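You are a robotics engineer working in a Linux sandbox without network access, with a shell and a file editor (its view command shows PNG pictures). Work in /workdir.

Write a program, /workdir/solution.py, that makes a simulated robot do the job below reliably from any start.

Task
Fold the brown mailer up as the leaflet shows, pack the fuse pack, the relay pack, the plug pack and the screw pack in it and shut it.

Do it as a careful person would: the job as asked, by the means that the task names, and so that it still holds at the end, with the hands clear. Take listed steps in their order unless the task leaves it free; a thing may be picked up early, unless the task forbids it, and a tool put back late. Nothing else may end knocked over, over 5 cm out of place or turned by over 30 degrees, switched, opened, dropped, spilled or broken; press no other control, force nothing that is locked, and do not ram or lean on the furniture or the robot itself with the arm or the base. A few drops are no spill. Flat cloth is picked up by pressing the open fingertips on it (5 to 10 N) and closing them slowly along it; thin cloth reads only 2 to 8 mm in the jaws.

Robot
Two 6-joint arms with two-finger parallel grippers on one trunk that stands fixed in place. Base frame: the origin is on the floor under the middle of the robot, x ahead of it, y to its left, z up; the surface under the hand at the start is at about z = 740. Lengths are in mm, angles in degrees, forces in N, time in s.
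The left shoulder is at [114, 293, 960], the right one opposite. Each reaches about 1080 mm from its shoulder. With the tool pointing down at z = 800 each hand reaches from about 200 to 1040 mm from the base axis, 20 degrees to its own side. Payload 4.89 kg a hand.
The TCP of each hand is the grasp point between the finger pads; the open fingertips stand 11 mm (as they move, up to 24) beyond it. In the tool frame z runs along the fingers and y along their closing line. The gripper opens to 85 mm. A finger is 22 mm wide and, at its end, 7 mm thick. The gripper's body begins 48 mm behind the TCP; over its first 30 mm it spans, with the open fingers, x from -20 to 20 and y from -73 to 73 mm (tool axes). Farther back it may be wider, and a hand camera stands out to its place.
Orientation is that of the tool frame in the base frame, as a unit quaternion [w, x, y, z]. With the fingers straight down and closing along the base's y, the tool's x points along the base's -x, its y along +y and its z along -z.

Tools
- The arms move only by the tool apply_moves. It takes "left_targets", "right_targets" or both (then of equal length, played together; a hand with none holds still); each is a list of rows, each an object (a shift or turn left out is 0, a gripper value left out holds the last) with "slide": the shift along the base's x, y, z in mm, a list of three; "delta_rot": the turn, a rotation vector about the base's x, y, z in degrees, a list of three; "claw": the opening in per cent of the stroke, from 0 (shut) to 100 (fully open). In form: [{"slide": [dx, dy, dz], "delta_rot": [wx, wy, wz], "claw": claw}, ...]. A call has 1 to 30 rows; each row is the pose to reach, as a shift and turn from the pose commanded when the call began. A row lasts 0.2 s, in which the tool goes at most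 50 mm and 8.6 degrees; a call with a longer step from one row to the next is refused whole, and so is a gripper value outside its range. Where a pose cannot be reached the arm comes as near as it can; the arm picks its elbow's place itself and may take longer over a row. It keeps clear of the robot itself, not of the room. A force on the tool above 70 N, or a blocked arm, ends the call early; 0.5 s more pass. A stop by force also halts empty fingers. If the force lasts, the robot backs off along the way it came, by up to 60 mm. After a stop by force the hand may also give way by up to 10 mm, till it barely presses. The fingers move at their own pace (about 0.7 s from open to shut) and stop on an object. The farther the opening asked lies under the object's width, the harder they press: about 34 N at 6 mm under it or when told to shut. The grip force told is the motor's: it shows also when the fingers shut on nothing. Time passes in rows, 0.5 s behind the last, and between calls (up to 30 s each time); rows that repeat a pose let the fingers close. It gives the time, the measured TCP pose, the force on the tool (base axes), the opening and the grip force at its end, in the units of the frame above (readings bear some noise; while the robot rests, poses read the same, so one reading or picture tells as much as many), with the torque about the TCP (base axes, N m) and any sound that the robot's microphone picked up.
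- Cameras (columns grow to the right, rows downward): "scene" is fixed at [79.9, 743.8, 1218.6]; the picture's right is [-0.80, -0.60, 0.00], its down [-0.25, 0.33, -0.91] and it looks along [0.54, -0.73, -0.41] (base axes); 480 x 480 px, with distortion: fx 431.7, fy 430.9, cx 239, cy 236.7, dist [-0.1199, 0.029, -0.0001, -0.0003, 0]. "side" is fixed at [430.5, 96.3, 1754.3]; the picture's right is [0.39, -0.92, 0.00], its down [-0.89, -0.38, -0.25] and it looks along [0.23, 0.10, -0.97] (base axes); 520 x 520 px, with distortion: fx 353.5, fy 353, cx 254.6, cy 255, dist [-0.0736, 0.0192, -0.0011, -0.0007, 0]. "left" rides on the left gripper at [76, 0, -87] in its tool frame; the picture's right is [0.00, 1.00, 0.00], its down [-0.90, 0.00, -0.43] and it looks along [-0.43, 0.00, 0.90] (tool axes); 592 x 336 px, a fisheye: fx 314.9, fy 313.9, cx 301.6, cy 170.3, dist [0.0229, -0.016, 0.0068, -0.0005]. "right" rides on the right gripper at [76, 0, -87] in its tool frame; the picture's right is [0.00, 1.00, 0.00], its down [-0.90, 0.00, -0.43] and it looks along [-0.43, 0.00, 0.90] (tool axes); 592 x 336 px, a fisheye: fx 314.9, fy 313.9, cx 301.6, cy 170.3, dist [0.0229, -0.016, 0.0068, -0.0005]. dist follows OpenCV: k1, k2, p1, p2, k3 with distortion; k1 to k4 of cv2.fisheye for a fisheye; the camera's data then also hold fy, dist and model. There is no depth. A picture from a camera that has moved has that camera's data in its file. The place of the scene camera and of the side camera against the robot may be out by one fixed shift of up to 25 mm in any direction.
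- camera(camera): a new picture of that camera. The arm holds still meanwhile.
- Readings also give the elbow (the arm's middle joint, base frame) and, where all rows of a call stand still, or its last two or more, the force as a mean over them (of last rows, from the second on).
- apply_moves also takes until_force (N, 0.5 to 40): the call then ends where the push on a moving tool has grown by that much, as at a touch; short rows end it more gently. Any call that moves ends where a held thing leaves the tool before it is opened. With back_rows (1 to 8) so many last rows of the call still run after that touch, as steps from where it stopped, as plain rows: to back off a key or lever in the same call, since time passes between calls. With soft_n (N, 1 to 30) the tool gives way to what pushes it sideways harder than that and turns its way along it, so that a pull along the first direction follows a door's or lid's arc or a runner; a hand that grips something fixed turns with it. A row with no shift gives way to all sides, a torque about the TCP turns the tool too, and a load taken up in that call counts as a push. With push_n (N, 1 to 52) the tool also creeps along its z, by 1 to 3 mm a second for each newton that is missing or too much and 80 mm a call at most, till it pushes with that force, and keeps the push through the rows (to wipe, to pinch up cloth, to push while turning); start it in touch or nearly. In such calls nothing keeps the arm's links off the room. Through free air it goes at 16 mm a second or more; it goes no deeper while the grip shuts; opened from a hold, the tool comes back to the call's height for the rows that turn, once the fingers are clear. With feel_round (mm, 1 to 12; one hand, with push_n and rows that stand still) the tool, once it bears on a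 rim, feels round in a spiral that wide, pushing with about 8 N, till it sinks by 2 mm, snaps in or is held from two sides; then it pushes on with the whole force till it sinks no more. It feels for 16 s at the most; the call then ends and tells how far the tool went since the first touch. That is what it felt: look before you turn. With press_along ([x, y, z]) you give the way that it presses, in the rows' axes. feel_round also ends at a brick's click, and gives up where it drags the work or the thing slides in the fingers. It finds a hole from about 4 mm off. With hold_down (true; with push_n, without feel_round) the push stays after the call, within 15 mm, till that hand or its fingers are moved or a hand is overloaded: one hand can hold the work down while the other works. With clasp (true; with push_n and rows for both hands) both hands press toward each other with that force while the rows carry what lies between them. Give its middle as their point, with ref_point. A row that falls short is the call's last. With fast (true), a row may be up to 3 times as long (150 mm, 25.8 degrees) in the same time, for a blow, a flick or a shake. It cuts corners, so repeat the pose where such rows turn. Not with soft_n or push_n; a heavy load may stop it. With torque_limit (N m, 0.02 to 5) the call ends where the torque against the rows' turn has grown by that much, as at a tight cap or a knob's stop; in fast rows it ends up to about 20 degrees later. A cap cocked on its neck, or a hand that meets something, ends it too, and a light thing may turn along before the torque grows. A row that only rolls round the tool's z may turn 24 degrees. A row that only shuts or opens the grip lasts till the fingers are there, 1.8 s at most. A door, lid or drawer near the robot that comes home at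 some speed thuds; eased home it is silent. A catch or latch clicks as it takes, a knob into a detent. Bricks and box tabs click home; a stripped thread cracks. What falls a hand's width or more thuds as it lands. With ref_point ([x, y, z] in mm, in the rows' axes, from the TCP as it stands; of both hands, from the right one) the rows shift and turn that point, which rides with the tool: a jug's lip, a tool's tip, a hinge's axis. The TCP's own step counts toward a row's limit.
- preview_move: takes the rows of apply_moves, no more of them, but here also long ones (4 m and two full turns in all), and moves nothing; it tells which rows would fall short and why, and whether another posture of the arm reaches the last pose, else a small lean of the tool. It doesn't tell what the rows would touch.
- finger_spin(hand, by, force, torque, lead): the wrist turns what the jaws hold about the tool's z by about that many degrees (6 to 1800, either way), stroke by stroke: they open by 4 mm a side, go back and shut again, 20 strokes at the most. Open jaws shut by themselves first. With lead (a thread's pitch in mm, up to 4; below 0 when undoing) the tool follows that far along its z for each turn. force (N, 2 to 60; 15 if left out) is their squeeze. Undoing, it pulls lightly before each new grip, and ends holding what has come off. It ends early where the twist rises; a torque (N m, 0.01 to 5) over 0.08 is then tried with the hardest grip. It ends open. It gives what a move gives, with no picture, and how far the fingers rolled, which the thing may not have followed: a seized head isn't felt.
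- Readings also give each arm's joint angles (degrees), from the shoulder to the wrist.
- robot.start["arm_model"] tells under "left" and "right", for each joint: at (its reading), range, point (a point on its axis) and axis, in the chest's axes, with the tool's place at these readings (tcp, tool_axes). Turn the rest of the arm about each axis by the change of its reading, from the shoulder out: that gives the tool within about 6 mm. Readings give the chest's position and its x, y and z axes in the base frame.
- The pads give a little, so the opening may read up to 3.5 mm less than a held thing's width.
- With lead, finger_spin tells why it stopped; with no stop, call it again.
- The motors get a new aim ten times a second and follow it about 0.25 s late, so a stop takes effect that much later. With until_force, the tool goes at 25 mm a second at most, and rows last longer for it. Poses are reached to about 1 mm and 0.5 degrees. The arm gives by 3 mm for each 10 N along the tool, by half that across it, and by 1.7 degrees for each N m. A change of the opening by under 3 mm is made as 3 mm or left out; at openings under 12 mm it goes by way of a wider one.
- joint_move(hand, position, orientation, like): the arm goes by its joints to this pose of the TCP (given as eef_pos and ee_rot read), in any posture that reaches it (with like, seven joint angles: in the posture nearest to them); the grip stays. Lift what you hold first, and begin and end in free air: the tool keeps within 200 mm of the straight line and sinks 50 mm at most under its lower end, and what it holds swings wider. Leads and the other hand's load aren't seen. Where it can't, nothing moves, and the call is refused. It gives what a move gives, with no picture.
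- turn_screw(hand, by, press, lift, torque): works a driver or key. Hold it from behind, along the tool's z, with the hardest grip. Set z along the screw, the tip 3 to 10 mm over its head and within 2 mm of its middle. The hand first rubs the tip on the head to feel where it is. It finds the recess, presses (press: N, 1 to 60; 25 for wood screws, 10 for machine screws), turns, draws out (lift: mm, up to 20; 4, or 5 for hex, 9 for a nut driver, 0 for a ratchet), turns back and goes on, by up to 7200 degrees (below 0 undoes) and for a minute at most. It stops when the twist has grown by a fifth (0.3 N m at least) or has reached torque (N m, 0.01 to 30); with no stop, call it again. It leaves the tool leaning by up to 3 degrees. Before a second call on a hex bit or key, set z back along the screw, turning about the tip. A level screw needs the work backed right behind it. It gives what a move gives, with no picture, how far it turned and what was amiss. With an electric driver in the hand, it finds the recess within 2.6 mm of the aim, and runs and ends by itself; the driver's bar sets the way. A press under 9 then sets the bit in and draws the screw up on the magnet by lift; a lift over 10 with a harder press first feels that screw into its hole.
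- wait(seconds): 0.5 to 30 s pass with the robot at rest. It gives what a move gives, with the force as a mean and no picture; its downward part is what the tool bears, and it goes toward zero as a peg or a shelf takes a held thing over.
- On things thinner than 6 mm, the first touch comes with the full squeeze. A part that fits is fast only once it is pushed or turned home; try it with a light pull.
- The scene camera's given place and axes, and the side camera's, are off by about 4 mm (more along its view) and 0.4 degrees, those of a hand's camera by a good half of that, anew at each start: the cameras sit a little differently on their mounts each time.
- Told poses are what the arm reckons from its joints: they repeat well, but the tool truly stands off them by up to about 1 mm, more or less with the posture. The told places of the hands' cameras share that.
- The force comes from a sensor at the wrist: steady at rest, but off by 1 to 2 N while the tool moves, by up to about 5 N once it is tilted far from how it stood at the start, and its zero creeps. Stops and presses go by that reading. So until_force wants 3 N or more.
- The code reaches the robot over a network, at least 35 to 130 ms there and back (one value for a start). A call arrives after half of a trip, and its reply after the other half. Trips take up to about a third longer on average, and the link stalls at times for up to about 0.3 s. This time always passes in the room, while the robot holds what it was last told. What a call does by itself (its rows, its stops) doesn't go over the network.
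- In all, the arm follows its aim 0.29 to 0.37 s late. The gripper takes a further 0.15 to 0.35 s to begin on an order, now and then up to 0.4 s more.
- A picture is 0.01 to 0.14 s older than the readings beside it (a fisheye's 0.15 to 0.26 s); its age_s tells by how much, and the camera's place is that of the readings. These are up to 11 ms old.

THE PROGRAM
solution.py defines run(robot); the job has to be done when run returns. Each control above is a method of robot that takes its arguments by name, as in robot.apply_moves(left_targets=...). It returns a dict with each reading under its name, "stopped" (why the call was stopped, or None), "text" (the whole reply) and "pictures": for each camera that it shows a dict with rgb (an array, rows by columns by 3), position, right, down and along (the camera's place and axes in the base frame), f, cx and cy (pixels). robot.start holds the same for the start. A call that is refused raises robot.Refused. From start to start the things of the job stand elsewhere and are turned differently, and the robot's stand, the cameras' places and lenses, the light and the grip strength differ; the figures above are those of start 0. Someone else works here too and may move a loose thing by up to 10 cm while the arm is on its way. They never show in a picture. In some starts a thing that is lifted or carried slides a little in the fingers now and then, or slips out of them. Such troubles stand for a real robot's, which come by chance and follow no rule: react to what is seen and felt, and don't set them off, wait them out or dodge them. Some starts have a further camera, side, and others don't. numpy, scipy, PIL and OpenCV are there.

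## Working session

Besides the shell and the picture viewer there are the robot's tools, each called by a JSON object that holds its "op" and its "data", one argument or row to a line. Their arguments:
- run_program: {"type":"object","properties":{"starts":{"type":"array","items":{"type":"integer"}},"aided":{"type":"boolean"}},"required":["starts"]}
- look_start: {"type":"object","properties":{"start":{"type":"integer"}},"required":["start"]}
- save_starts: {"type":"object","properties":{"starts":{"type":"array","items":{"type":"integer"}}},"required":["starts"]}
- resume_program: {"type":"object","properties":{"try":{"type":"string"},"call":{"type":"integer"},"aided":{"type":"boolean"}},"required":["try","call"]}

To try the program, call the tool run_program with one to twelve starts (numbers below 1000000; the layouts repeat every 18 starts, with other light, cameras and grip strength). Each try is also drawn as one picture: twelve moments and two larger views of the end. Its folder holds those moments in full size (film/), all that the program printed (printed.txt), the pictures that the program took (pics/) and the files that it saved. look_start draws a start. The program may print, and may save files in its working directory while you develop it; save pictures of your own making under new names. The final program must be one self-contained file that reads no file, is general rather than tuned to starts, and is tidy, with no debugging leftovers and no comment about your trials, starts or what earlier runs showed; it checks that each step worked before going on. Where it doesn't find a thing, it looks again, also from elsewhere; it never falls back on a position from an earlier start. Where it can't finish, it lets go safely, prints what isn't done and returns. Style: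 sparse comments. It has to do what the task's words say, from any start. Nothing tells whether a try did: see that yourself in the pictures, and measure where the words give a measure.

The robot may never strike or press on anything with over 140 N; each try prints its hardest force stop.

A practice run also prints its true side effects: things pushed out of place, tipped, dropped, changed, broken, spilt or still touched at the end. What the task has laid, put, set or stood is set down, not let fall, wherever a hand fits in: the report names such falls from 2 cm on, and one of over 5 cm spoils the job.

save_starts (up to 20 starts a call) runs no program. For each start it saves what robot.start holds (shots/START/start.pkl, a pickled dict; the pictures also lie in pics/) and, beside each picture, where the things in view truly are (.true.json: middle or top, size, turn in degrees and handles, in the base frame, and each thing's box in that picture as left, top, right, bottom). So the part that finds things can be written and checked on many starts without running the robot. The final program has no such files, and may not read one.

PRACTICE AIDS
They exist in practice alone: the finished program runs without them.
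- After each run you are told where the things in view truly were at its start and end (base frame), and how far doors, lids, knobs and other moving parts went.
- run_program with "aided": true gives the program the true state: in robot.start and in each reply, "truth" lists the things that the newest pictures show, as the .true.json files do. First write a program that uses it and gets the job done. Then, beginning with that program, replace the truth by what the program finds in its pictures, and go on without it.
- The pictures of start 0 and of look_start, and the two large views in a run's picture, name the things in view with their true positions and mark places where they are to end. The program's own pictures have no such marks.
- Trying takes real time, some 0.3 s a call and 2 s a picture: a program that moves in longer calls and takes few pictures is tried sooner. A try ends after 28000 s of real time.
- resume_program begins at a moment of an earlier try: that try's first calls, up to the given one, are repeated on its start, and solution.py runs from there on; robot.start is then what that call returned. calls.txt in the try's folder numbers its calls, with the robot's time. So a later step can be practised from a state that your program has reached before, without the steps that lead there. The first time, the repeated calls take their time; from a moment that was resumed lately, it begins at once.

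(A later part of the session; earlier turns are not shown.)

View /workdir/dev/m0.png

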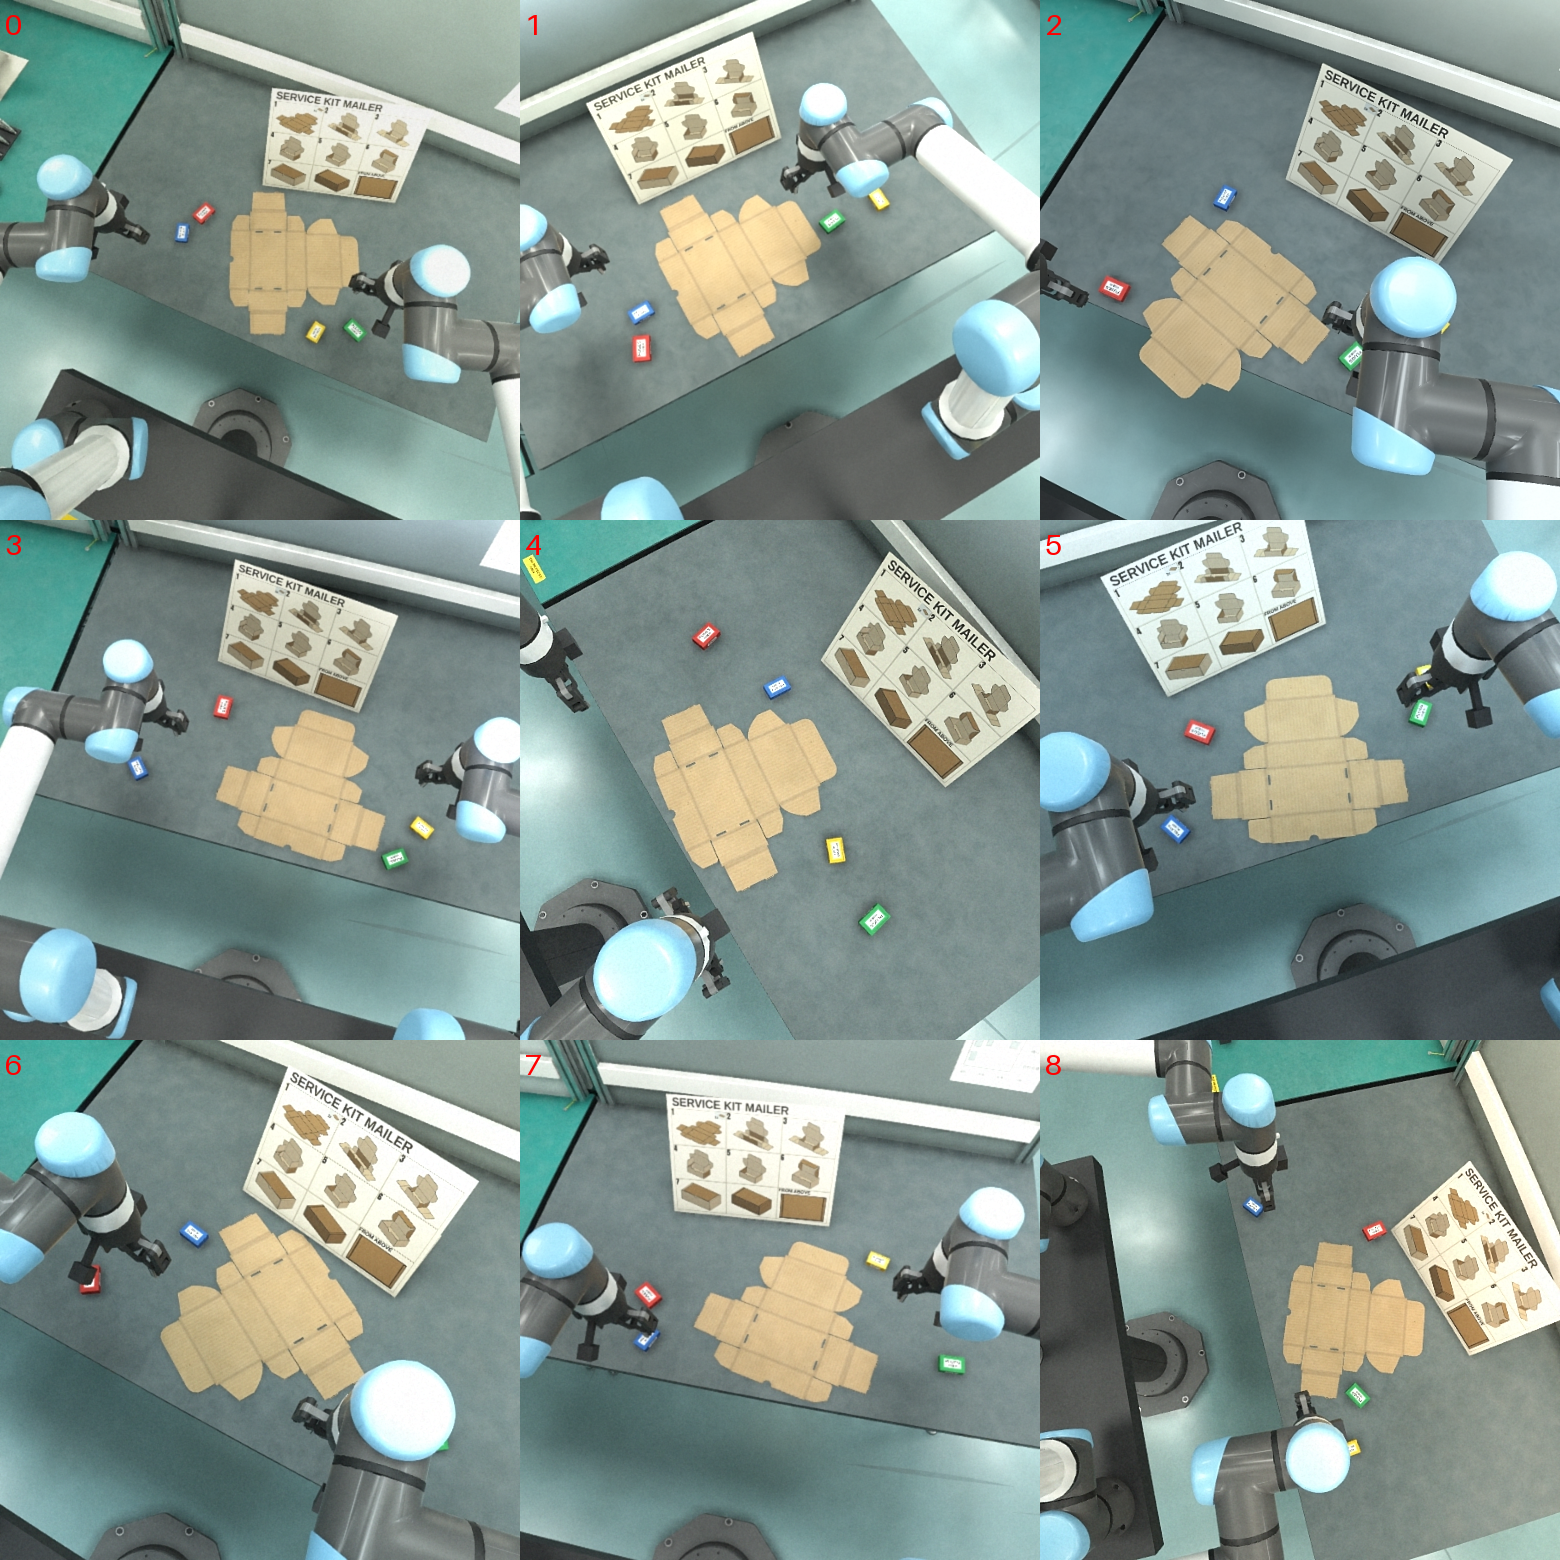

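View /workdir/dev/m1.png

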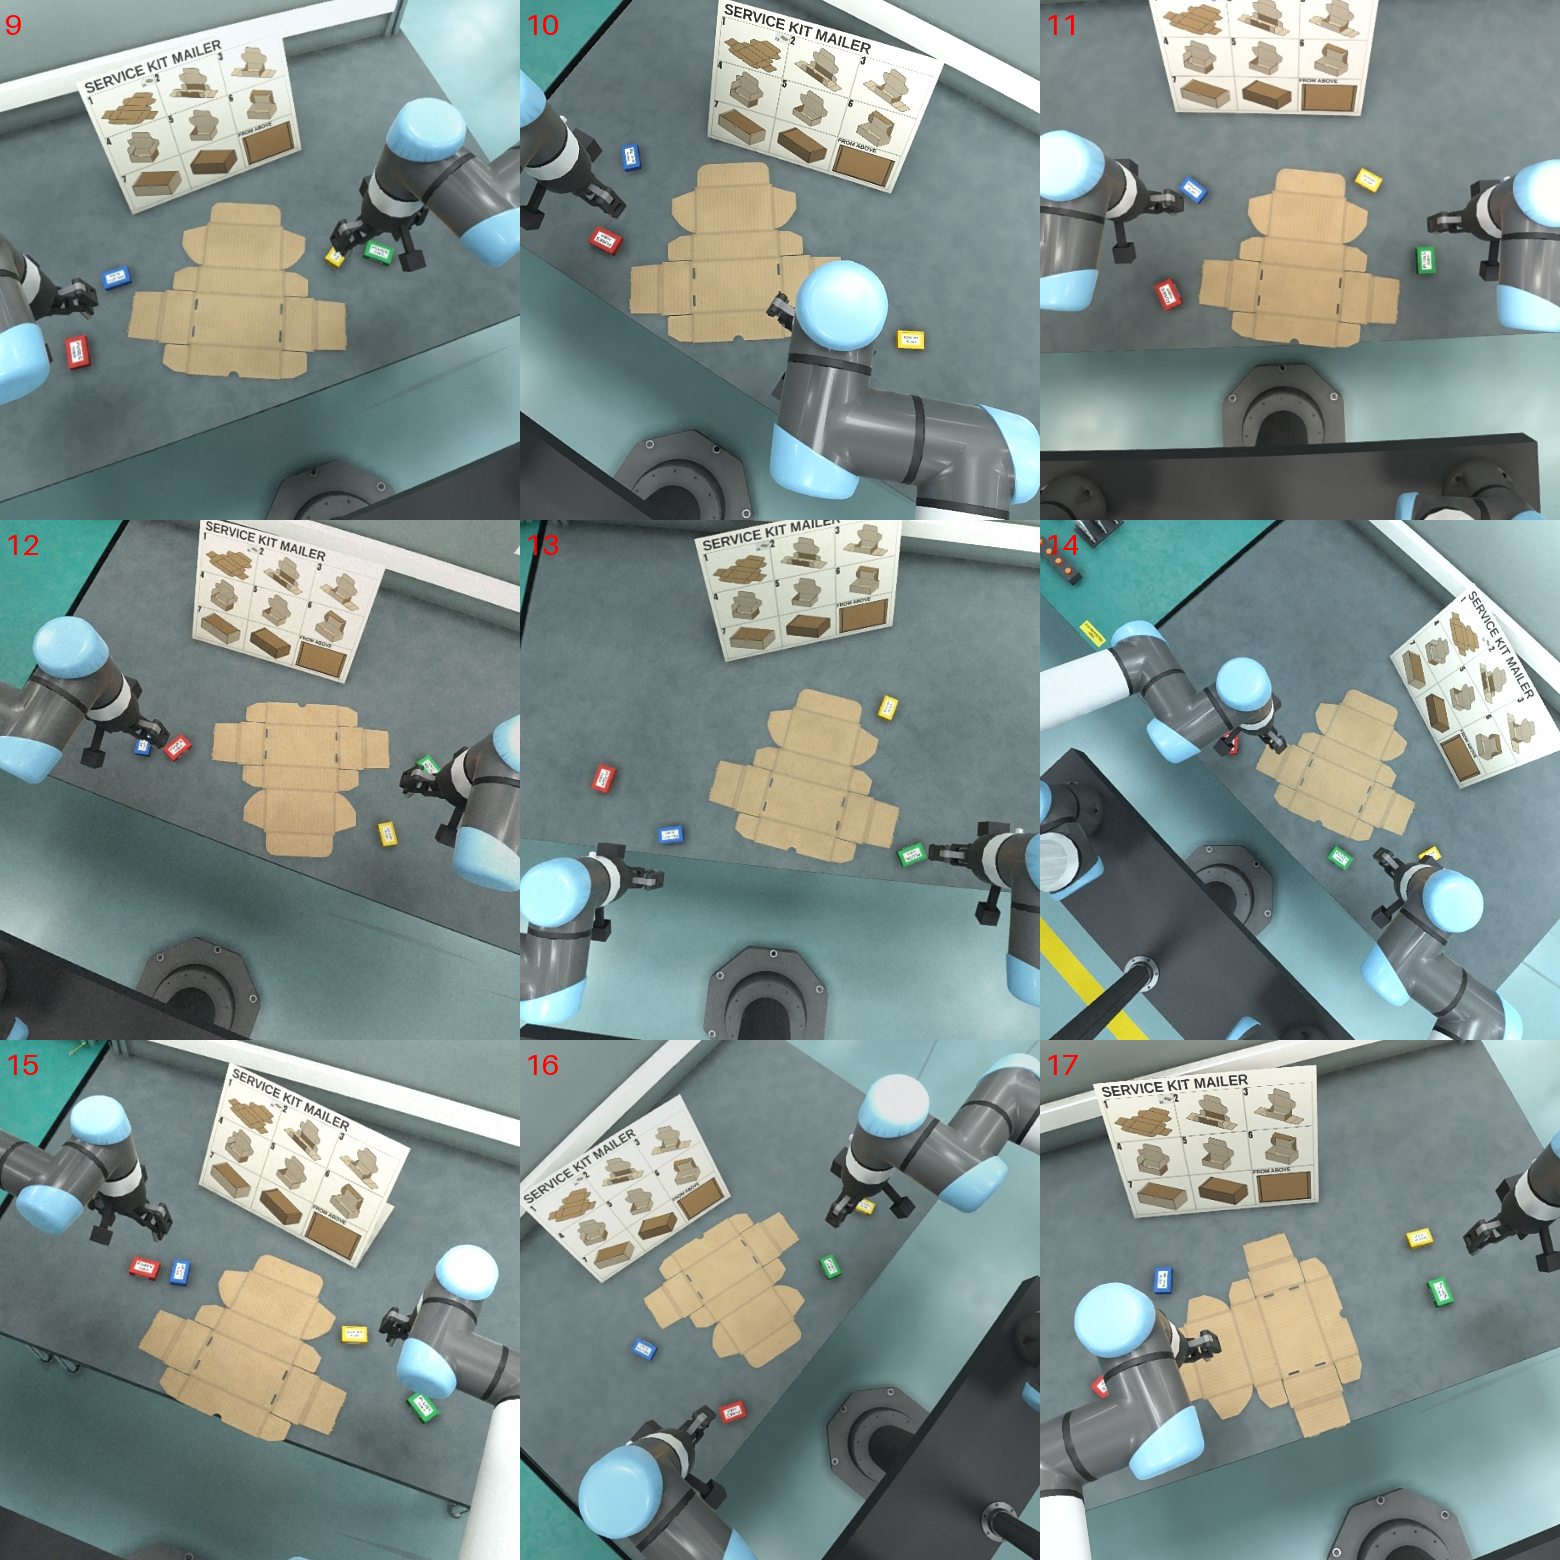

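```bash
cd /workdir; cat > dev/base.py <<'E'
import numpy as np, cv2
from scipy.spatial.transform import Rotation as Rot

DOWN = np.diag([-1., 1., -1.])
def Rx(a): return Rot.from_euler('x', a, degrees=True).as_matrix()
def Ry(a): return Rot.from_euler('y', a, degrees=True).as_matrix()
def Rz(a): return Rot.from_euler('z', a, degrees=True).as_matrix()
def q2m(q): return Rot.from_quat([q[1], q[2], q[3], q[0]]).as_matrix()
def rv(R): return np.degrees(Rot.from_matrix(R).as_rotvec())
def vr(v): return Rot.from_rotvec(np.radians(v)).as_matrix()

class Arms:
    def __init__(s, robot):
        s.r = robot; s.last = robot.start
        s.p = {h: np.array(s.last[h + '_eef_pos'], float) for h in ('left', 'right')}
        s.R = {h: q2m(s.last[h + '_ee_rot']) for h in ('left', 'right')}
    def go(s, h, p=None, R=None, claw=None, step=40, astep=8, hold=0, **kw):
        p = s.p[h] if p is None else np.array(p, float); R = s.R[h] if R is None else R
        p0, R0 = s.p[h].copy(), s.R[h].copy()
        w = rv(R @ R0.T)
        n = max(1, int(np.ceil(max(np.linalg.norm(p - p0) / step, np.linalg.norm(w) / astep))))
        poses = [(p0 + (p - p0) * (i + 1) / n, vr(w * (i + 1) / n) @ R0) for i in range(n)] + [(p, R)] * hold
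        for k in range(0, len(poses), 30):
            rows = []
            for a, b in poses[k:k + 30]:
                row = dict(slide=list(map(float, a - s.p[h])), delta_rot=list(map(float, rv(b @ s.R[h].T))))
                if claw is not None: row['claw'] = claw
                rows.append(row)
            s.last = s.r.apply_moves(**{h + '_targets': rows}, **kw)
            if s.last['stopped']:
                s.p[h] = np.array(s.last[h + '_eef_pos'], float); s.R[h] = q2m(s.last[h + '_ee_rot'])
                break
            s.p[h], s.R[h] = a, b
        return s.last
E
cat dev/base.py > solution.py; cat >> solution.py <<'E'

def run(robot):
    A = Arms(robot)
    print([m for m in dir(robot) if not m.startswith('_')])
    r = A.go('right', [760, 20, 1000], Rz(8) @ Ry(-25) @ DOWN)
    print(r['text']); print(r.keys(), r['pictures'].keys())
    r = robot.camera(camera='right'); print(r['text'])
    A.go('right', [830, 30, 950], Rz(8) @ Ry(-25) @ DOWN)
    robot.camera(camera='right')
    for y in (130, -50):
        A.go('right', [870, y, 930], Rz(8) @ Ry(-25) @ DOWN)
        robot.camera(camera='right')
    A.go('right', [673, 165, 950], Rz(22) @ Ry(15) @ DOWN)
    robot.camera(camera='right')
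    A.go('right', [673, 165, 850], Rz(22) @ Ry(15) @ DOWN)
    robot.camera(camera='right')
    A.go('right', [600, 130, 800], Rz(22) @ Ry(15) @ DOWN)
    robot.camera(camera='right')
    A.go('right', [740, 0, 850], Rz(22) @ Ry(15) @ DOWN)
    r=robot.camera(camera='right')
    print(r.get('truth'))
    A.go('right', [740, 0, 950], DOWN)
E
```

```text
(no output)
```

{"op": "run_program", "data": {
  "starts": [0],
  "aided": true
}}

```text
start 0: the program ran to its end; ended at 17 s after 17 calls; force stops 0; side effects: none; picture: runs/002_start0/film.png
truly, at the start (base frame, mm): brown mailer middle [673.0, 165.0, 741.0], turned -158.0 degrees; fuse pack middle [730.0, 402.0, 748.0], turned -20.0 degrees; brown mailer inside top [675.0, 161.0, 743.0], turned -158.0 degrees; relay pack middle [647.0, 435.0, 748.0], turned 19.0 degrees; plug pack middle [577.0, -141.0, 748.0], turned -113.0 degrees; screw pack middle [529.0, -40.0, 748.0], turned 171.0 degrees; brown mailer right lid wing middle [640.0, -28.0, 741.0], turned to 0.0 degrees (shut 90.0, open 0.0); brown mailer tuck flap middle [765.0, -61.0, 741.0], turned to -0.0 degrees (shut 90.0, open 0.0); brown mailer right back ear middle [599.0, 46.0, 741.0], turned to 0.0 degrees (shut 90.0, open 0.0); brown mailer lid middle [736.0, 11.0, 741.0], turned to -0.0 degrees (shut 90.0, open 0.0); brown mailer back wall middle [705.0, 87.0, 741.0], turned to -0.0 degrees (shut 90.0, open 0.0); brown mailer right wall top middle [529.0, 106.0, 741.0], turned to 0.0 degrees (shut 90.0, open 0.0); brown mailer right outer wall middle [559.0, 118.0, 741.0], turned to -0.0 degrees (shut 90.0, open 0.0); brown mailer right inner wall middle [499.0, 94.0, 741.0], turned to 0.0 degrees (shut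 90.0, open 0.0); brown mailer front wall middle [642.0, 242.0, 741.0], turned to 0.0 degrees (shut 90.0, open 0.0); brown mailer left lid wing middle [832.0, 50.0, 741.0], turned to 0.0 degrees (shut 90.0, open 0.0)
truly, at the end (base frame, mm): brown mailer middle [673.0, 165.0, 741.0], turned -158.0 degrees; fuse pack middle [730.0, 402.0, 748.0], turned -20.0 degrees; brown mailer inside top [675.0, 161.0, 743.0], turned -158.0 degrees; relay pack middle [647.0, 435.0, 748.0], turned 19.0 degrees; plug pack middle [577.0, -141.0, 748.0], turned -113.0 degrees; screw pack middle [529.0, -40.0, 748.0], turned 171.0 degrees; brown mailer tuck flap middle [765.0, -61.0, 741.0], turned to -0.0 degrees (shut 90.0, open 0.0); brown mailer lid middle [736.0, 11.0, 741.0], turned to -0.0 degrees (shut 90.0, open 0.0); brown mailer left lid wing middle [832.0, 50.0, 741.0], turned to 0.0 degrees (shut 90.0, open 0.0); brown mailer right lid wing middle [640.0, -28.0, 741.0], turned to 0.0 degrees (shut 90.0, open 0.0); brown mailer back wall middle [705.0, 87.0, 741.0], turned to -0.0 degrees (shut 90.0, open 0.0); brown mailer left back ear middle [810.0, 132.0, 741.0], turned to 0.0 degrees (shut 90.0, open 0.0); brown mailer right back ear middle [599.0, 46.0, 741.0], turned to 0.0 degrees (shut 90.0, open 0.0); brown mailer left outer wall middle [787.0, 211.0, 741.0], turned to -0.0 degrees (shut 90.0, open 0.0); leaflet middle [1037.0, 96.0, 873.0], turned -75.0 degrees; brown mailer right outer wall middle [559.0, 118.0, 741.0], turned to -0.0 degrees (shut 90.0, open 0.0)
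truly, parts that move: brown mailer right lid wing turns from 90 (shut) to 0 (open) degrees: 0 at the start, 0 to 0 on the way, 0 at the end; brown mailer tuck flap turns from 90 (shut) to 0 (open) degrees: -0 at the start, -0 to -0 on the way, -0 at the end; brown mailer right back ear turns from 90 (shut) to 0 (open) degrees: 0 at the start, 0 to 0 on the way, 0 at the end; brown mailer lid turns from 90 (shut) to 0 (open) degrees: -0 at the start, -0 to -0 on the way, -0 at the end; brown mailer back wall turns from 90 (shut) to 0 (open) degrees: -0 at the start, -0 to -0 on the way, -0 at the end; brown mailer right wall top turns from 90 (shut) to 0 (open) degrees: 0 at the start, 0 to 0 on the way, 0 at the end; brown mailer right outer wall turns from 90 (shut) to 0 (open) degrees: -0 at the start, -0 to -0 on the way, -0 at the end; brown mailer right inner wall turns from 90 (shut) to 0 (open) degrees: 0 at the start, 0 to 0 on the way, 0 at the end
1.0], 'yaw': -158.0}, {'name': 'relay pack', 'centre': [647.0, 435.0, 748.0], 'size': [56.0, 36.0, 17.0], 'yaw': 19.0, 'tilt': 0, 'foot_top_z': [740.0, 757.0]}, {'name': 'plug pack', 'centre': [577.0, -141.0, 748.0], 'size': [58.0, 38.0, 17.0], 'yaw': -113.0, 'tilt': 0, 'foot_top_z': [740.0, 757.0]}, {'name': 'screw pack', 'centre': [529.0, -40.0, 748.0], 'size': [52.0, 34.0, 17.0], 'yaw': 171.0, 'tilt': 0, 'foot_top_z': [740.0, 757.0]}, {'name': 'brown mailer tuck flap', 'centre': [765.0, -61.0, 741.0], 'handles': [[772.0, -78.0, 741.0]], 'moves': 'turns', 'axis': [-0.93, -0.38, 0.0], 'pivot': [756.0, -37.0, 741.0], 'now': -0.0, 'shut_open': [90.0, 0.0]}, {'name': 'brown mailer lid', 'centre': [736.0, 11.0, 741.0], 'moves': 'turns', 'axis': [-0.93, -0.38, 0.0], 'pivot': [716.0, 60.0, 741.0], 'now': -0.0, 'shut_open':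 [90.0, 0.0]}, {'name': 'brown mailer left lid wing', 'centre': [832.0, 50.0, 741.0], 'handles': [[855.0, 48.0, 741.0]], 'moves': 'turns', 'axis': [0.38, -0.93, 0.0], 'pivot': [811.0, 44.0, 741.0], 'now': 0.0, 'shut_open': [90.0, 0.0]}, {'name': 'brown mailer right lid wing', 'centre': [640.0, -28.0, 741.0], 'handles': [[625.0, -46.0, 741.0]], 'moves': 'turns', 'axis': [-0.38, 0.93, 0.0], 'pivot': [659.0, -18.0, 741.0], 'now': 0.0, 'shut_open': [90.0, 0.0]}, {'name': 'brown mailer back wall', 'centre': [705.0, 87.0, 741.0], 'moves': 'turns', 'axis': [-0.93, -0.38, 0.0], 'pivot': [694.0, 115.0, 741.0], 'now': -0.0, 'shut_open': [90.0, 0.0]}, {'name': 'brown mailer left back ear', 'centre': [810.0, 132.0, 741.0], 'handles': [[825.0, 142.0, 741.0]], 'moves': 'turns', 'axis': [0.38, -0.93, 0.0], 'pivot': [788.0, 121.0, 741.0], 'now': 0.0, 'shut_open': [90.0, 0.0]}, {'name': 'brown mailer right back ear', 'centre': [599.0, 46.0, 741.0], 'handles': [[581.0, 42.0, 741.0]], 'moves': 'turns', 'axis': [-0.38, 0.93, 0.0], 'pivot': [622.0, 53.0, 741.0], 'now': 0.0, 'shut_open': [90.0, 0.0]}, {'name': 'brown mailer left outer wall', 'centre': [787.0, 211.0, 741.0], 'moves': 'turns', 'axis': [0.38, -0.93, 0.0], 'pivot': [760.0, 200.0, 741.0], 'now': -0.0, 'shut_open': [90.0, 0.0]}, {'name': 'brown mailer right outer wall', 'centre': [559.0, 118.0, 741.0], 'moves': 'turns', 'axis': [-0.38, 0.93, 0.0], 'pivot': [587.0, 129.0, 741.0], 'now': -0.0, 'shut_open': [90.0, 0.0]}, {'name': 'brown mailer left wall top', 'centre': [818.0, 223.0, 741.0], 'moves': 'turns', 'axis': [0.38, -0.93, 0.0], 'pivot': [814.0, 222.0, 741.0], 'now': 0.0, 'shut_open': [90.0, 0.0]}]
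```

```bash
cd /workdir; ls runs/002_start0 runs/002_start0/pics runs/002_start0/film; head -c 2500 runs/002_start0/printed.txt; cat runs/002_start0/calls.txt | cut -c1-200
```

```text
runs/002_start0:
calls.txt
film
film.png
pics
printed.txt
solution.py

runs/002_start0/film:
00_0s.png
01_0s.png
02_5s.png
03_5s.png
04_5s.png
05_11s.png
06_11s.png
07_17s.png
08_17s.png
09_17s.png
10_17s.png
11_17s.png

runs/002_start0/pics:
000_left.json
000_left.png
000_right.json
000_right.png
000_scene.json
000_scene.png
000_side.json
000_side.png
002_right.json
002_right.png
004_right.json
004_right.png
007_right.json
007_right.png
009_right.json
009_right.png
012_right.json
012_right.png
014_right.json
014_right.png
016_right.json
016_right.png
018_right.json
018_right.png
['Refused', 'start']
t: 1.7
left_eef_pos: [543.7, 481.4, 986.5]
left_ee_rot: [0.0, 0.0, 1.0, 0.0]
left_contact_force: [-0.4, 0.5, -0.3]
left_torque: [-0.05, -0.06, -0.01]
left_finger_gap: 85.2
left_gripper_force: 0.1
left_joint angles: [-23.2, 1.2, 0.0, 112.2, 113.5, 90.0, -23.3]
left_elbow: [71.0, 417.0, 1385.0]
right_eef_pos: [759.5, 19.8, 999.6]
right_ee_rot: [0.213, -0.069, 0.974, 0.015]
right_contact_force: [-2.9, 0.3, -0.9]
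right_torque: [-0.03, -0.46, -0.04]
right_finger_gap: 85.2
right_gripper_force: 0.0
right_joint angles: [24.9, 37.3, 0.0, 70.3, 131.3, 96.9, 15.3]
right_elbow: [291.1, -305.0, 1298.2]
right joints allow a turn about the tool's z of: [160.0, -190.0]
chest position: [-0.2, 0.2, 959.9]
chest axes: [[1.0, 0.0001, 0.0], [-0.0001, 1.0, 0.0], [0.0, 0.0, 1.0]]
dict_keys(['stopped', 'text', 't', 'left_eef_pos', 'left_ee_rot', 'left_contact_force', 'left_torque', 'left_finger_gap', 'left_gripper_force', 'left_joint angles', 'left_elbow', 'right_eef_pos', 'right_ee_rot', 'right_contact_force', 'right_torque', 'right_finger_gap', 'right_gripper_force', 'right_joint angles', 'right_elbow', "right joints allow a turn about the tool's z of", 'chest position', 'chest axes', 'truth', 'pictures']) dict_keys([])
taken
[{'name': 'brown mailer', 'centre': [673.0, 165.0, 741.0], 'size': [186.0, 108.0, 3.0], 'yaw': -158.0, 'tilt': 0, 'foot_top_z': [740.0, 743.0]}, {'name': 'fuse pack', 'centre': [730.0, 402.0, 748.0], 'size': [60.0, 40.0, 17.0], 'yaw': -20.0, 'tilt': 0, 'foot_top_z': [740.0, 757.0]}, {'name': 'brown mailer inside', 'top': [675.0, 161.0, 743.0], 'size': [142.0, 81.0], 'yaw': -158.0}, {'name': 'relay pack', 'centre': [647.0, 435.0, 748.0], 'size': [56.0, 36.0, 17.0], 'yaw': 19.0, 'tilt': 0, 'foot_top_z': [740.0, 757.0]}, {'name': 'plug pack', 'centre': [577.0, -141.0, 748.0], 'size': [58.0, 38.0, 17.0], 'yaw': -113.0, 'tilt': 0, 'foot_top_z': [740.0, 757.0]}, {'name': 'screw pack', 'centre': [529.0, -40.0, 748.0], 'size': [52.0, 34.0, 17.0], 'yaw': 171.0, 'tilt': 0, 'foot_top_z': [740.0, 757.0]}, {'name': 'brown mailer tuck flap', 'centre': [765.0, -61.0, 741.0], 'handles': [[772.0, -78.0, 741.0]], 'moves': 'turns', 'axis': [-0.93, -0.38, 0.0], 'pivot': [756.0, -37.0, 741.0], 'now':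 -0.0, 'shut_open': [90.0, 0.0]}, {'name': 'brown mailer lid', 'centre': [736.0, 11.0, 741.0], 'moves': 'turns', 'axis': [-0.93, -0.38, 0.0], 'pivot': [716.0, 60.0, 741.0], 'now': -0.0, 'shut_open': [90.0, 0.0]}, {'name': 'brown mailer left lid wing', 'centre':1 1.7 s apply_moves
2 1.8 s camera
3 3.1 s apply_moves
4 3.2 s camera
5 5.4 s apply_moves
6 5.5 s camera
7 8.2 s apply_moves
8 8.2 s camera
9 10.8 s apply_moves
10 10.8 s camera
11 12.2 s apply_moves
12 12.2 s camera
13 13.6 s apply_moves
14 13.6 s camera
15 15.3 s apply_moves
16 15.4 s camera
17 17.0 s apply_moves
```

```bash
cd /workdir; cat > dev/mont.py <<'E'
import sys
from PIL import Image, ImageDraw
# mont.py out cols scale files...
out,cols,sc=sys.argv[1],int(sys.argv[2]),float(sys.argv[3]); fs=sys.argv[4:]
ims=[Image.open(f).convert('RGB') for f in fs]
ims=[i.resize((int(i.width*sc),int(i.height*sc)),Image.LANCZOS) for i in ims]
w=max(i.width for i in ims); h=max(i.height for i in ims)
W=Image.new('RGB',(w*cols,h*((len(ims)+cols-1)//cols)))
for k,(i,f) in enumerate(zip(ims,fs)):
    ImageDraw.Draw(i).text((3,3),f.split('/')[-1][:-4],fill=(255,0,0),font_size=16); W.paste(i,((k%cols)*w,(k//cols)*h))
W.save(out)
E
P=runs/002_start0/pics; python3 dev/mont.py dev/a.png 2 1.6 $P/002_right.png $P/004_right.png $P/007_right.png $P/009_right.png;  python3 dev/mont.py dev/b.png 2 1.6 $P/012_right.png $P/014_right.png $P/016_right.png $P/018_right.png
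```

```text
(no output)
```

View /workdir/dev/a.png

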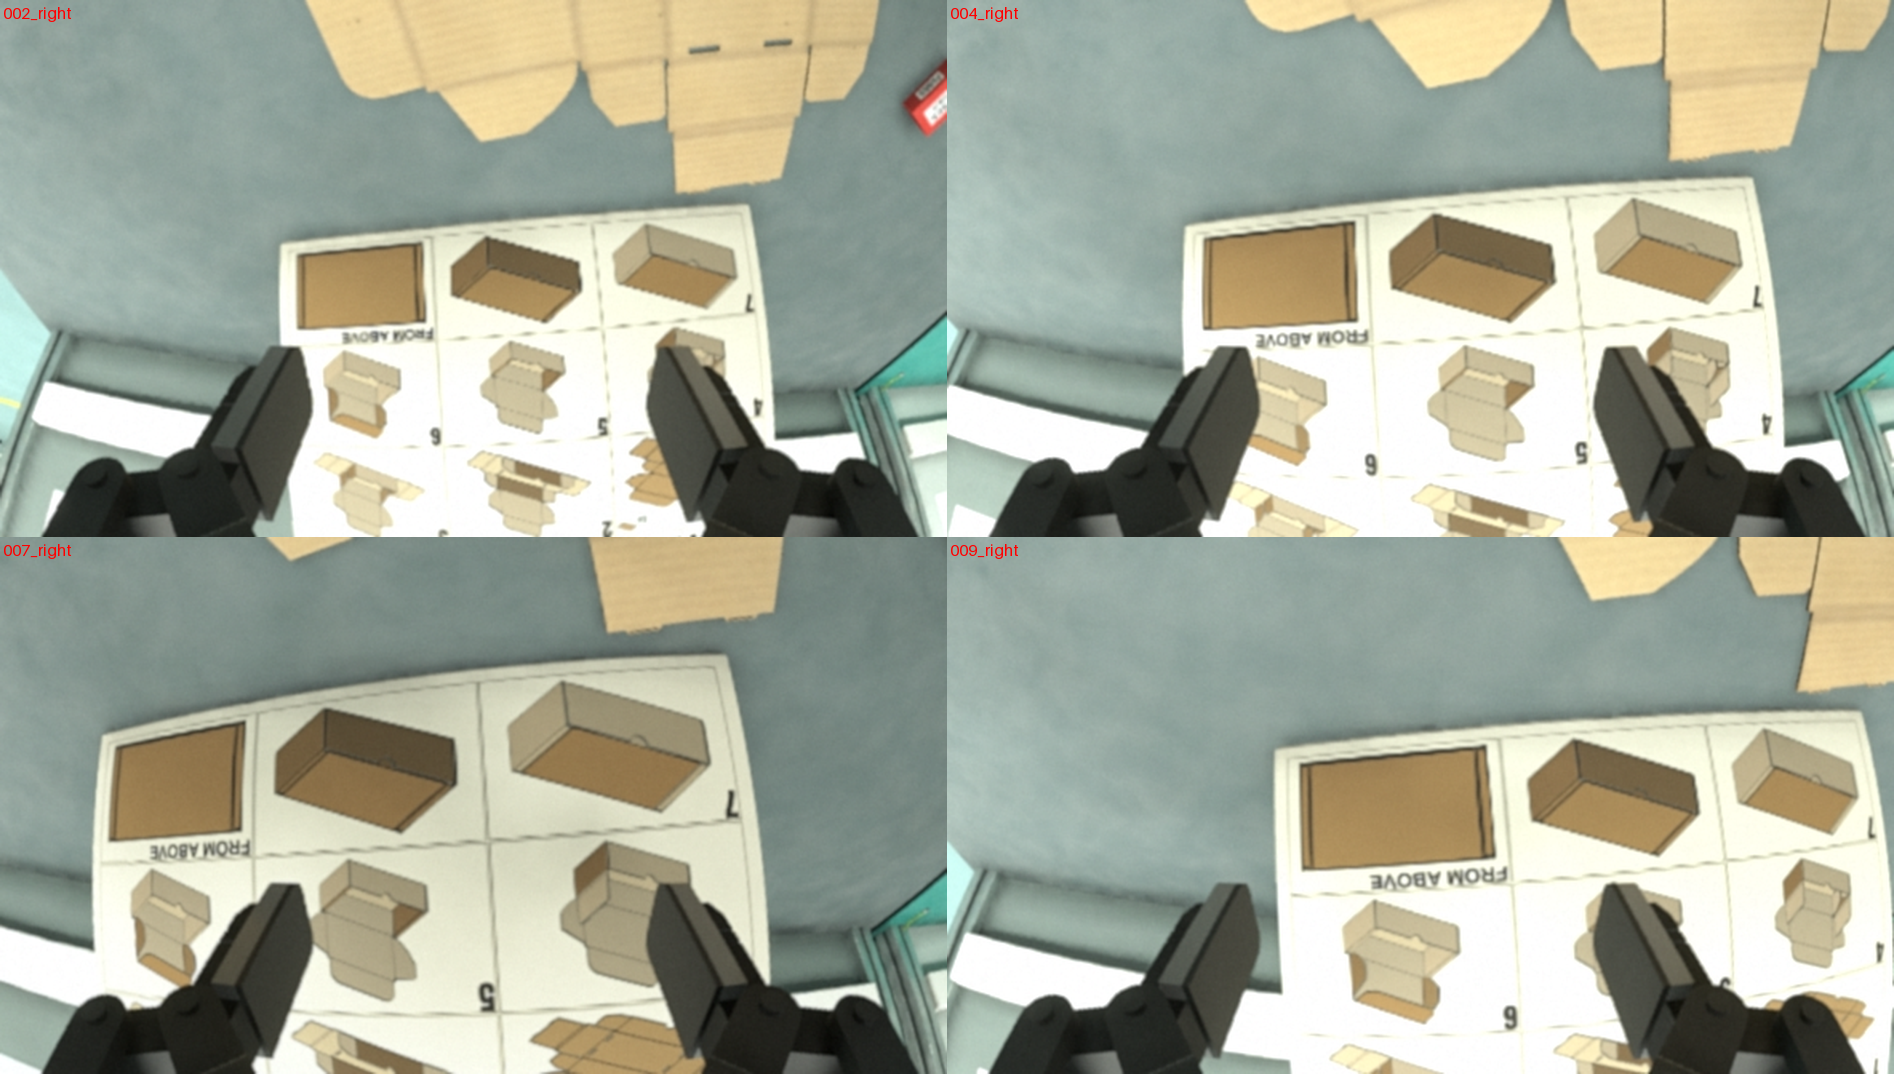

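View /workdir/dev/b.png

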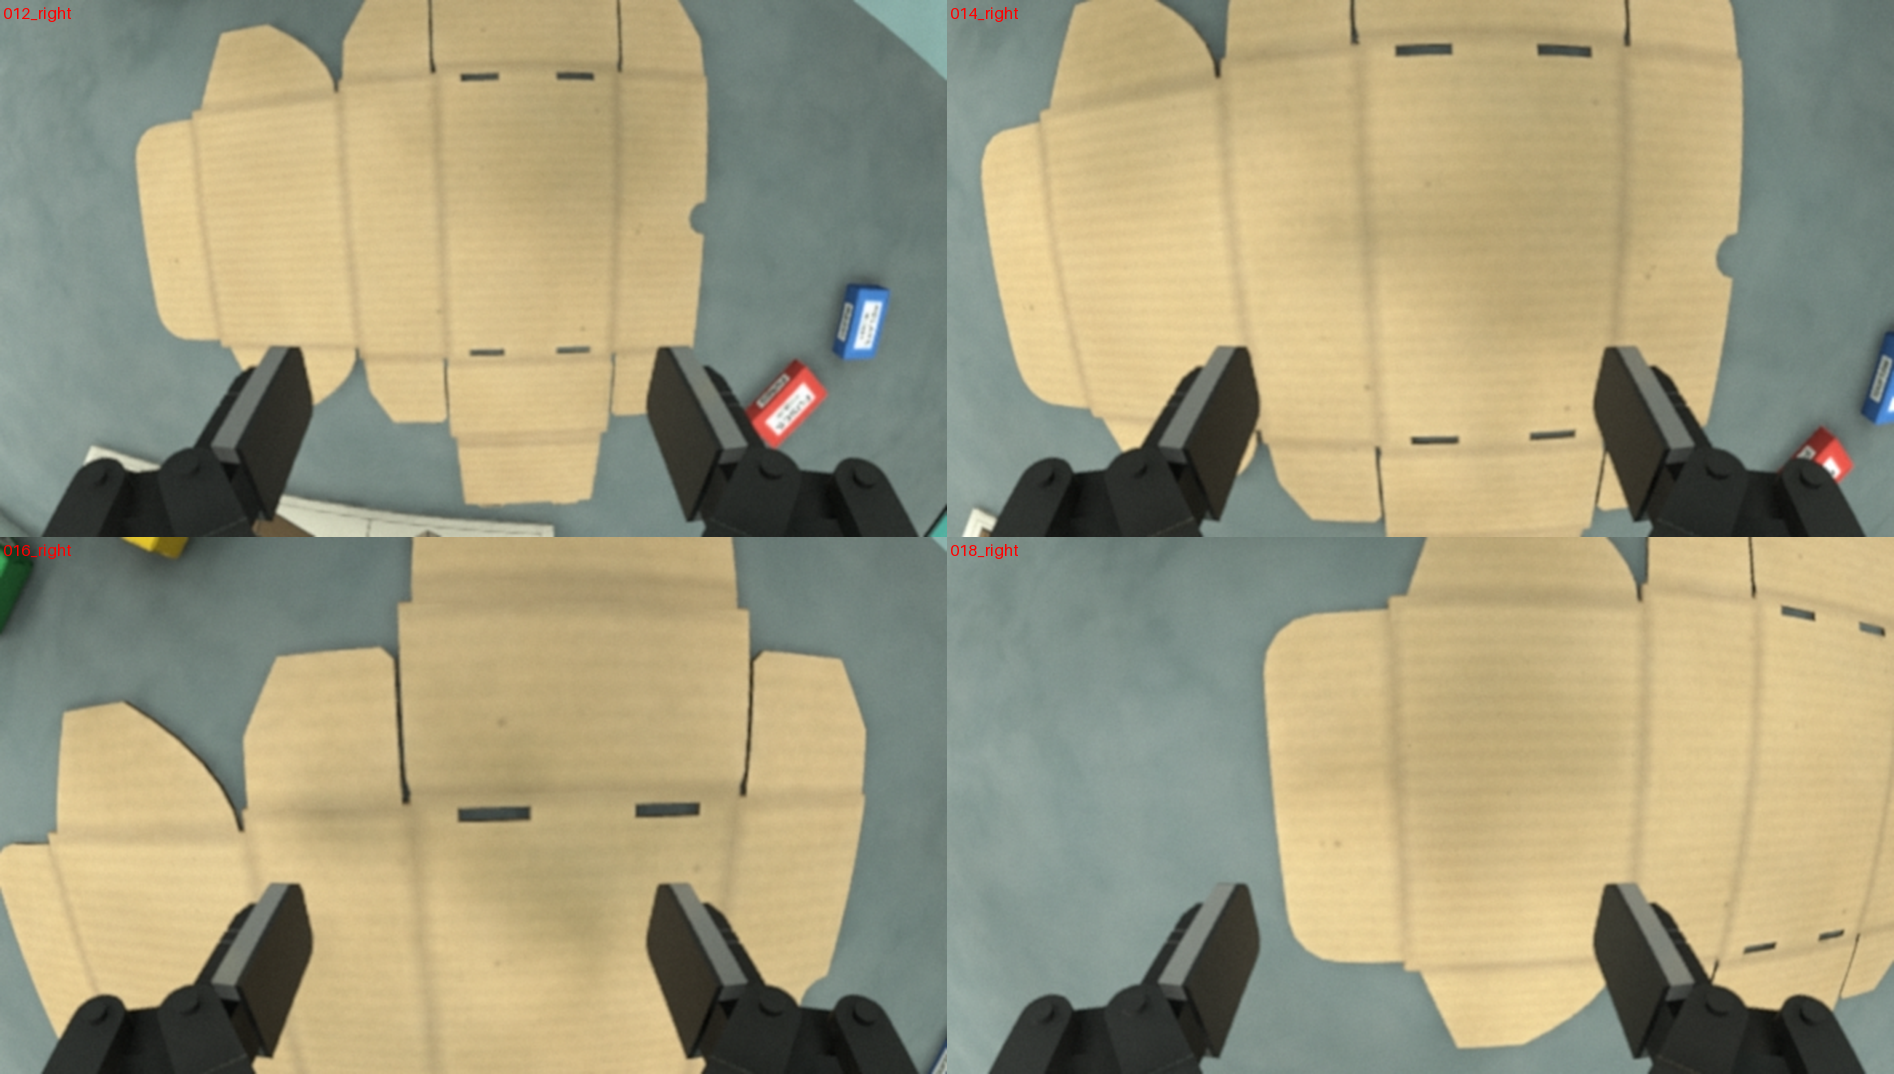

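```bash
cd /workdir; cat > dev/cam.py <<'E'
import numpy as np, cv2, json
def load(path):
    c=json.load(open(path+'.json')); c['rgb']=cv2.imread(path+'.png')[:,:,::-1].copy()
    for k in ('position','right','down','along','dist'): c[k]=np.array(c[k],float)
    return c
def project(c,P):
    d=np.asarray(P,float)-c['position']
    x,y,z=d@c['right'],d@c['down'],d@c['along']
    k=c['dist']
    if c['model']=='fisheye':
        r=np.hypot(x,y)+1e-9; t=np.arctan2(r,z); t2=t*t
        s=t*(1+t2*(k[0]+t2*(k[1]+t2*(k[2]+t2*k[3]))))/r
        u,v=x*s,y*s; ok=t<1.3
    else:
        zz=np.maximum(z,1e-3); a,b=x/zz,y/zz; r2=a*a+b*b
        s=1+r2*(k[0]+r2*(k[1]+r2*k[4]))
        u=a*s+2*k[2]*a*b+k[3]*(r2+2*a*a); v=b*s+k[2]*(r2+2*b*b)+2*k[3]*a*b; ok=(z>1)&(r2<1.5)
    return np.stack([np.where(ok,u*c['f']+c['cx'],-1e4),np.where(ok,v*c['fy']+c['cy'],-1e4)],-1)
def ortho(c,o,ex,ey,xr,yr,res):
    X,Y=np.meshgrid(np.arange(xr[0],xr[1],res),np.arange(yr[1],yr[0],-res))
    P=np.array(o)+X[...,None]*np.array(ex)+Y[...,None]*np.array(ey)
    uv=project(c,P).astype(np.float32)
    return cv2.remap(c['rgb'],uv[...,0],uv[...,1],cv2.INTER_CUBIC)
E
cat > dev/t1.py <<'E'
import sys; sys.path.insert(0,'dev')
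from cam import *
a=np.radians(-158); ex=np.array([np.cos(a),np.sin(a),0]); ey=np.array([-np.sin(a),np.cos(a),0])
ims=[]
res=0.3
for n in ('012','016'):
    c=load(f'runs/002_start0/pics/{n}_right')
    xr=(-240,240) if n=='012' else (0,240)
    im=ortho(c,[673.3,165,743],ex,ey,xr,(-130,290),res)
    for x in range(xr[0],xr[1]+1,20):
        u=int((x-xr[0])/res); cv2.line(im,(u,0),(u,im.shape[0]),(0,0,255),1); cv2.putText(im,str(x),(u+2,12),0,.45,(255,255,255))
    for y in range(-120,290,20):
        v=int((290-y)/res); cv2.line(im,(0,v),(im.shape[1],v),(0,0,255),1); cv2.putText(im,str(y),(2,v-2),0,.45,(255,255,255))
    cv2.imwrite(f'dev/o{n}.png',im[:,:,::-1])
E
python3 dev/t1.py
python3 - <<'E'
import json,glob,numpy as np
from collections import defaultdict
D=defaultdict(list)
for s in range(18):
    T={}
    for f in glob.glob(f'/workdir/shots/{s}/pics/*.true.json'):
        for t in json.load(open(f))['things']: T[t['name']]=t
    m=T['brown mailer']; a=np.radians(m['yaw']); R=np.array([[np.cos(a),np.sin(a),0],[-np.sin(a),np.cos(a),0],[0,0,1]])
    for n,t in T.items():
        if 'moves' in t:
            f=lambda p:R@(np.array(p)-m['centre'])
            D[n].append(np.r_[f(t['centre']),f(t['pivot']),R@t['axis'],f(t['handles'][0]) if 'handles' in t else [0,0,0]])
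np.set_printoptions(precision=1,suppress=True,linewidth=200)
for n in sorted(D): print(n[13:].ljust(18),len(D[n]),np.mean(D[n],0))
E
```

```text
back wall          6 [ 0.1 83.8  0.  -0.2 54.1  0.   1.   0.   0.   0.   0.   0. ]
front wall         5 [ -0.3 -83.    0.   -0.  -53.8   0.   -1.    0.    0.    0.    0.    0. ]
left back ear      9 [-113.4   82.5    0.   -89.4   84.6    0.     0.     1.     0.  -131.4   78.4    0. ]
left front ear     12 [-113.7  -82.     0.   -89.8  -84.3    0.     0.     1.     0.  -132.   -78.3    0. ]
left inner wall    16 [-188.1   -0.1    0.  -159.    -0.1    0.    -0.     1.     0.  -209.4   -0.2    0. ]
left lid wing      10 [-103.3  166.     0.   -81.9  163.8    0.     0.     1.     0.  -123.8  176.9    0. ]
left outer wall    15 [-122.9   -0.1    0.   -93.4    0.1    0.    -0.     1.     0.     0.     0.     0. ]
left wall top      15 [-155.8   -0.     0.  -152.3   -0.1    0.    -0.     1.     0.     0.     0.     0. ]
lid                7 [  0.  165.7   0.   -0.1 113.2   0.    1.    0.    0.    0.    0.    0. ]
right back ear     14 [113.5  82.4   0.   89.8  84.4   0.    0.   -1.    0.  131.7  78.5   0. ]
right front ear    10 [113.5 -82.3   0.   89.5 -84.2   0.   -0.   -1.    0.  131.9 -78.2   0. ]
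right inner wall   13 [188.1   0.1   0.  159.    0.1   0.    0.   -1.    0.  209.3   0.2   0. ]
right lid wing     13 [103.6 166.1   0.   82.  163.8   0.    0.   -1.    0.  123.9 177.    0. ]
right outer wall   13 [123.1   0.2   0.   93.1   0.3   0.    0.   -1.    0.    0.    0.    0. ]
right wall top     15 [155.7   0.4   0.  152.3   0.3   0.    0.   -1.    0.    0.    0.    0. ]
tuck flap          7 [  0.1 243.6   0.    0.  217.9   0.    1.    0.    0.   -0.2 261.8   0. ]
```

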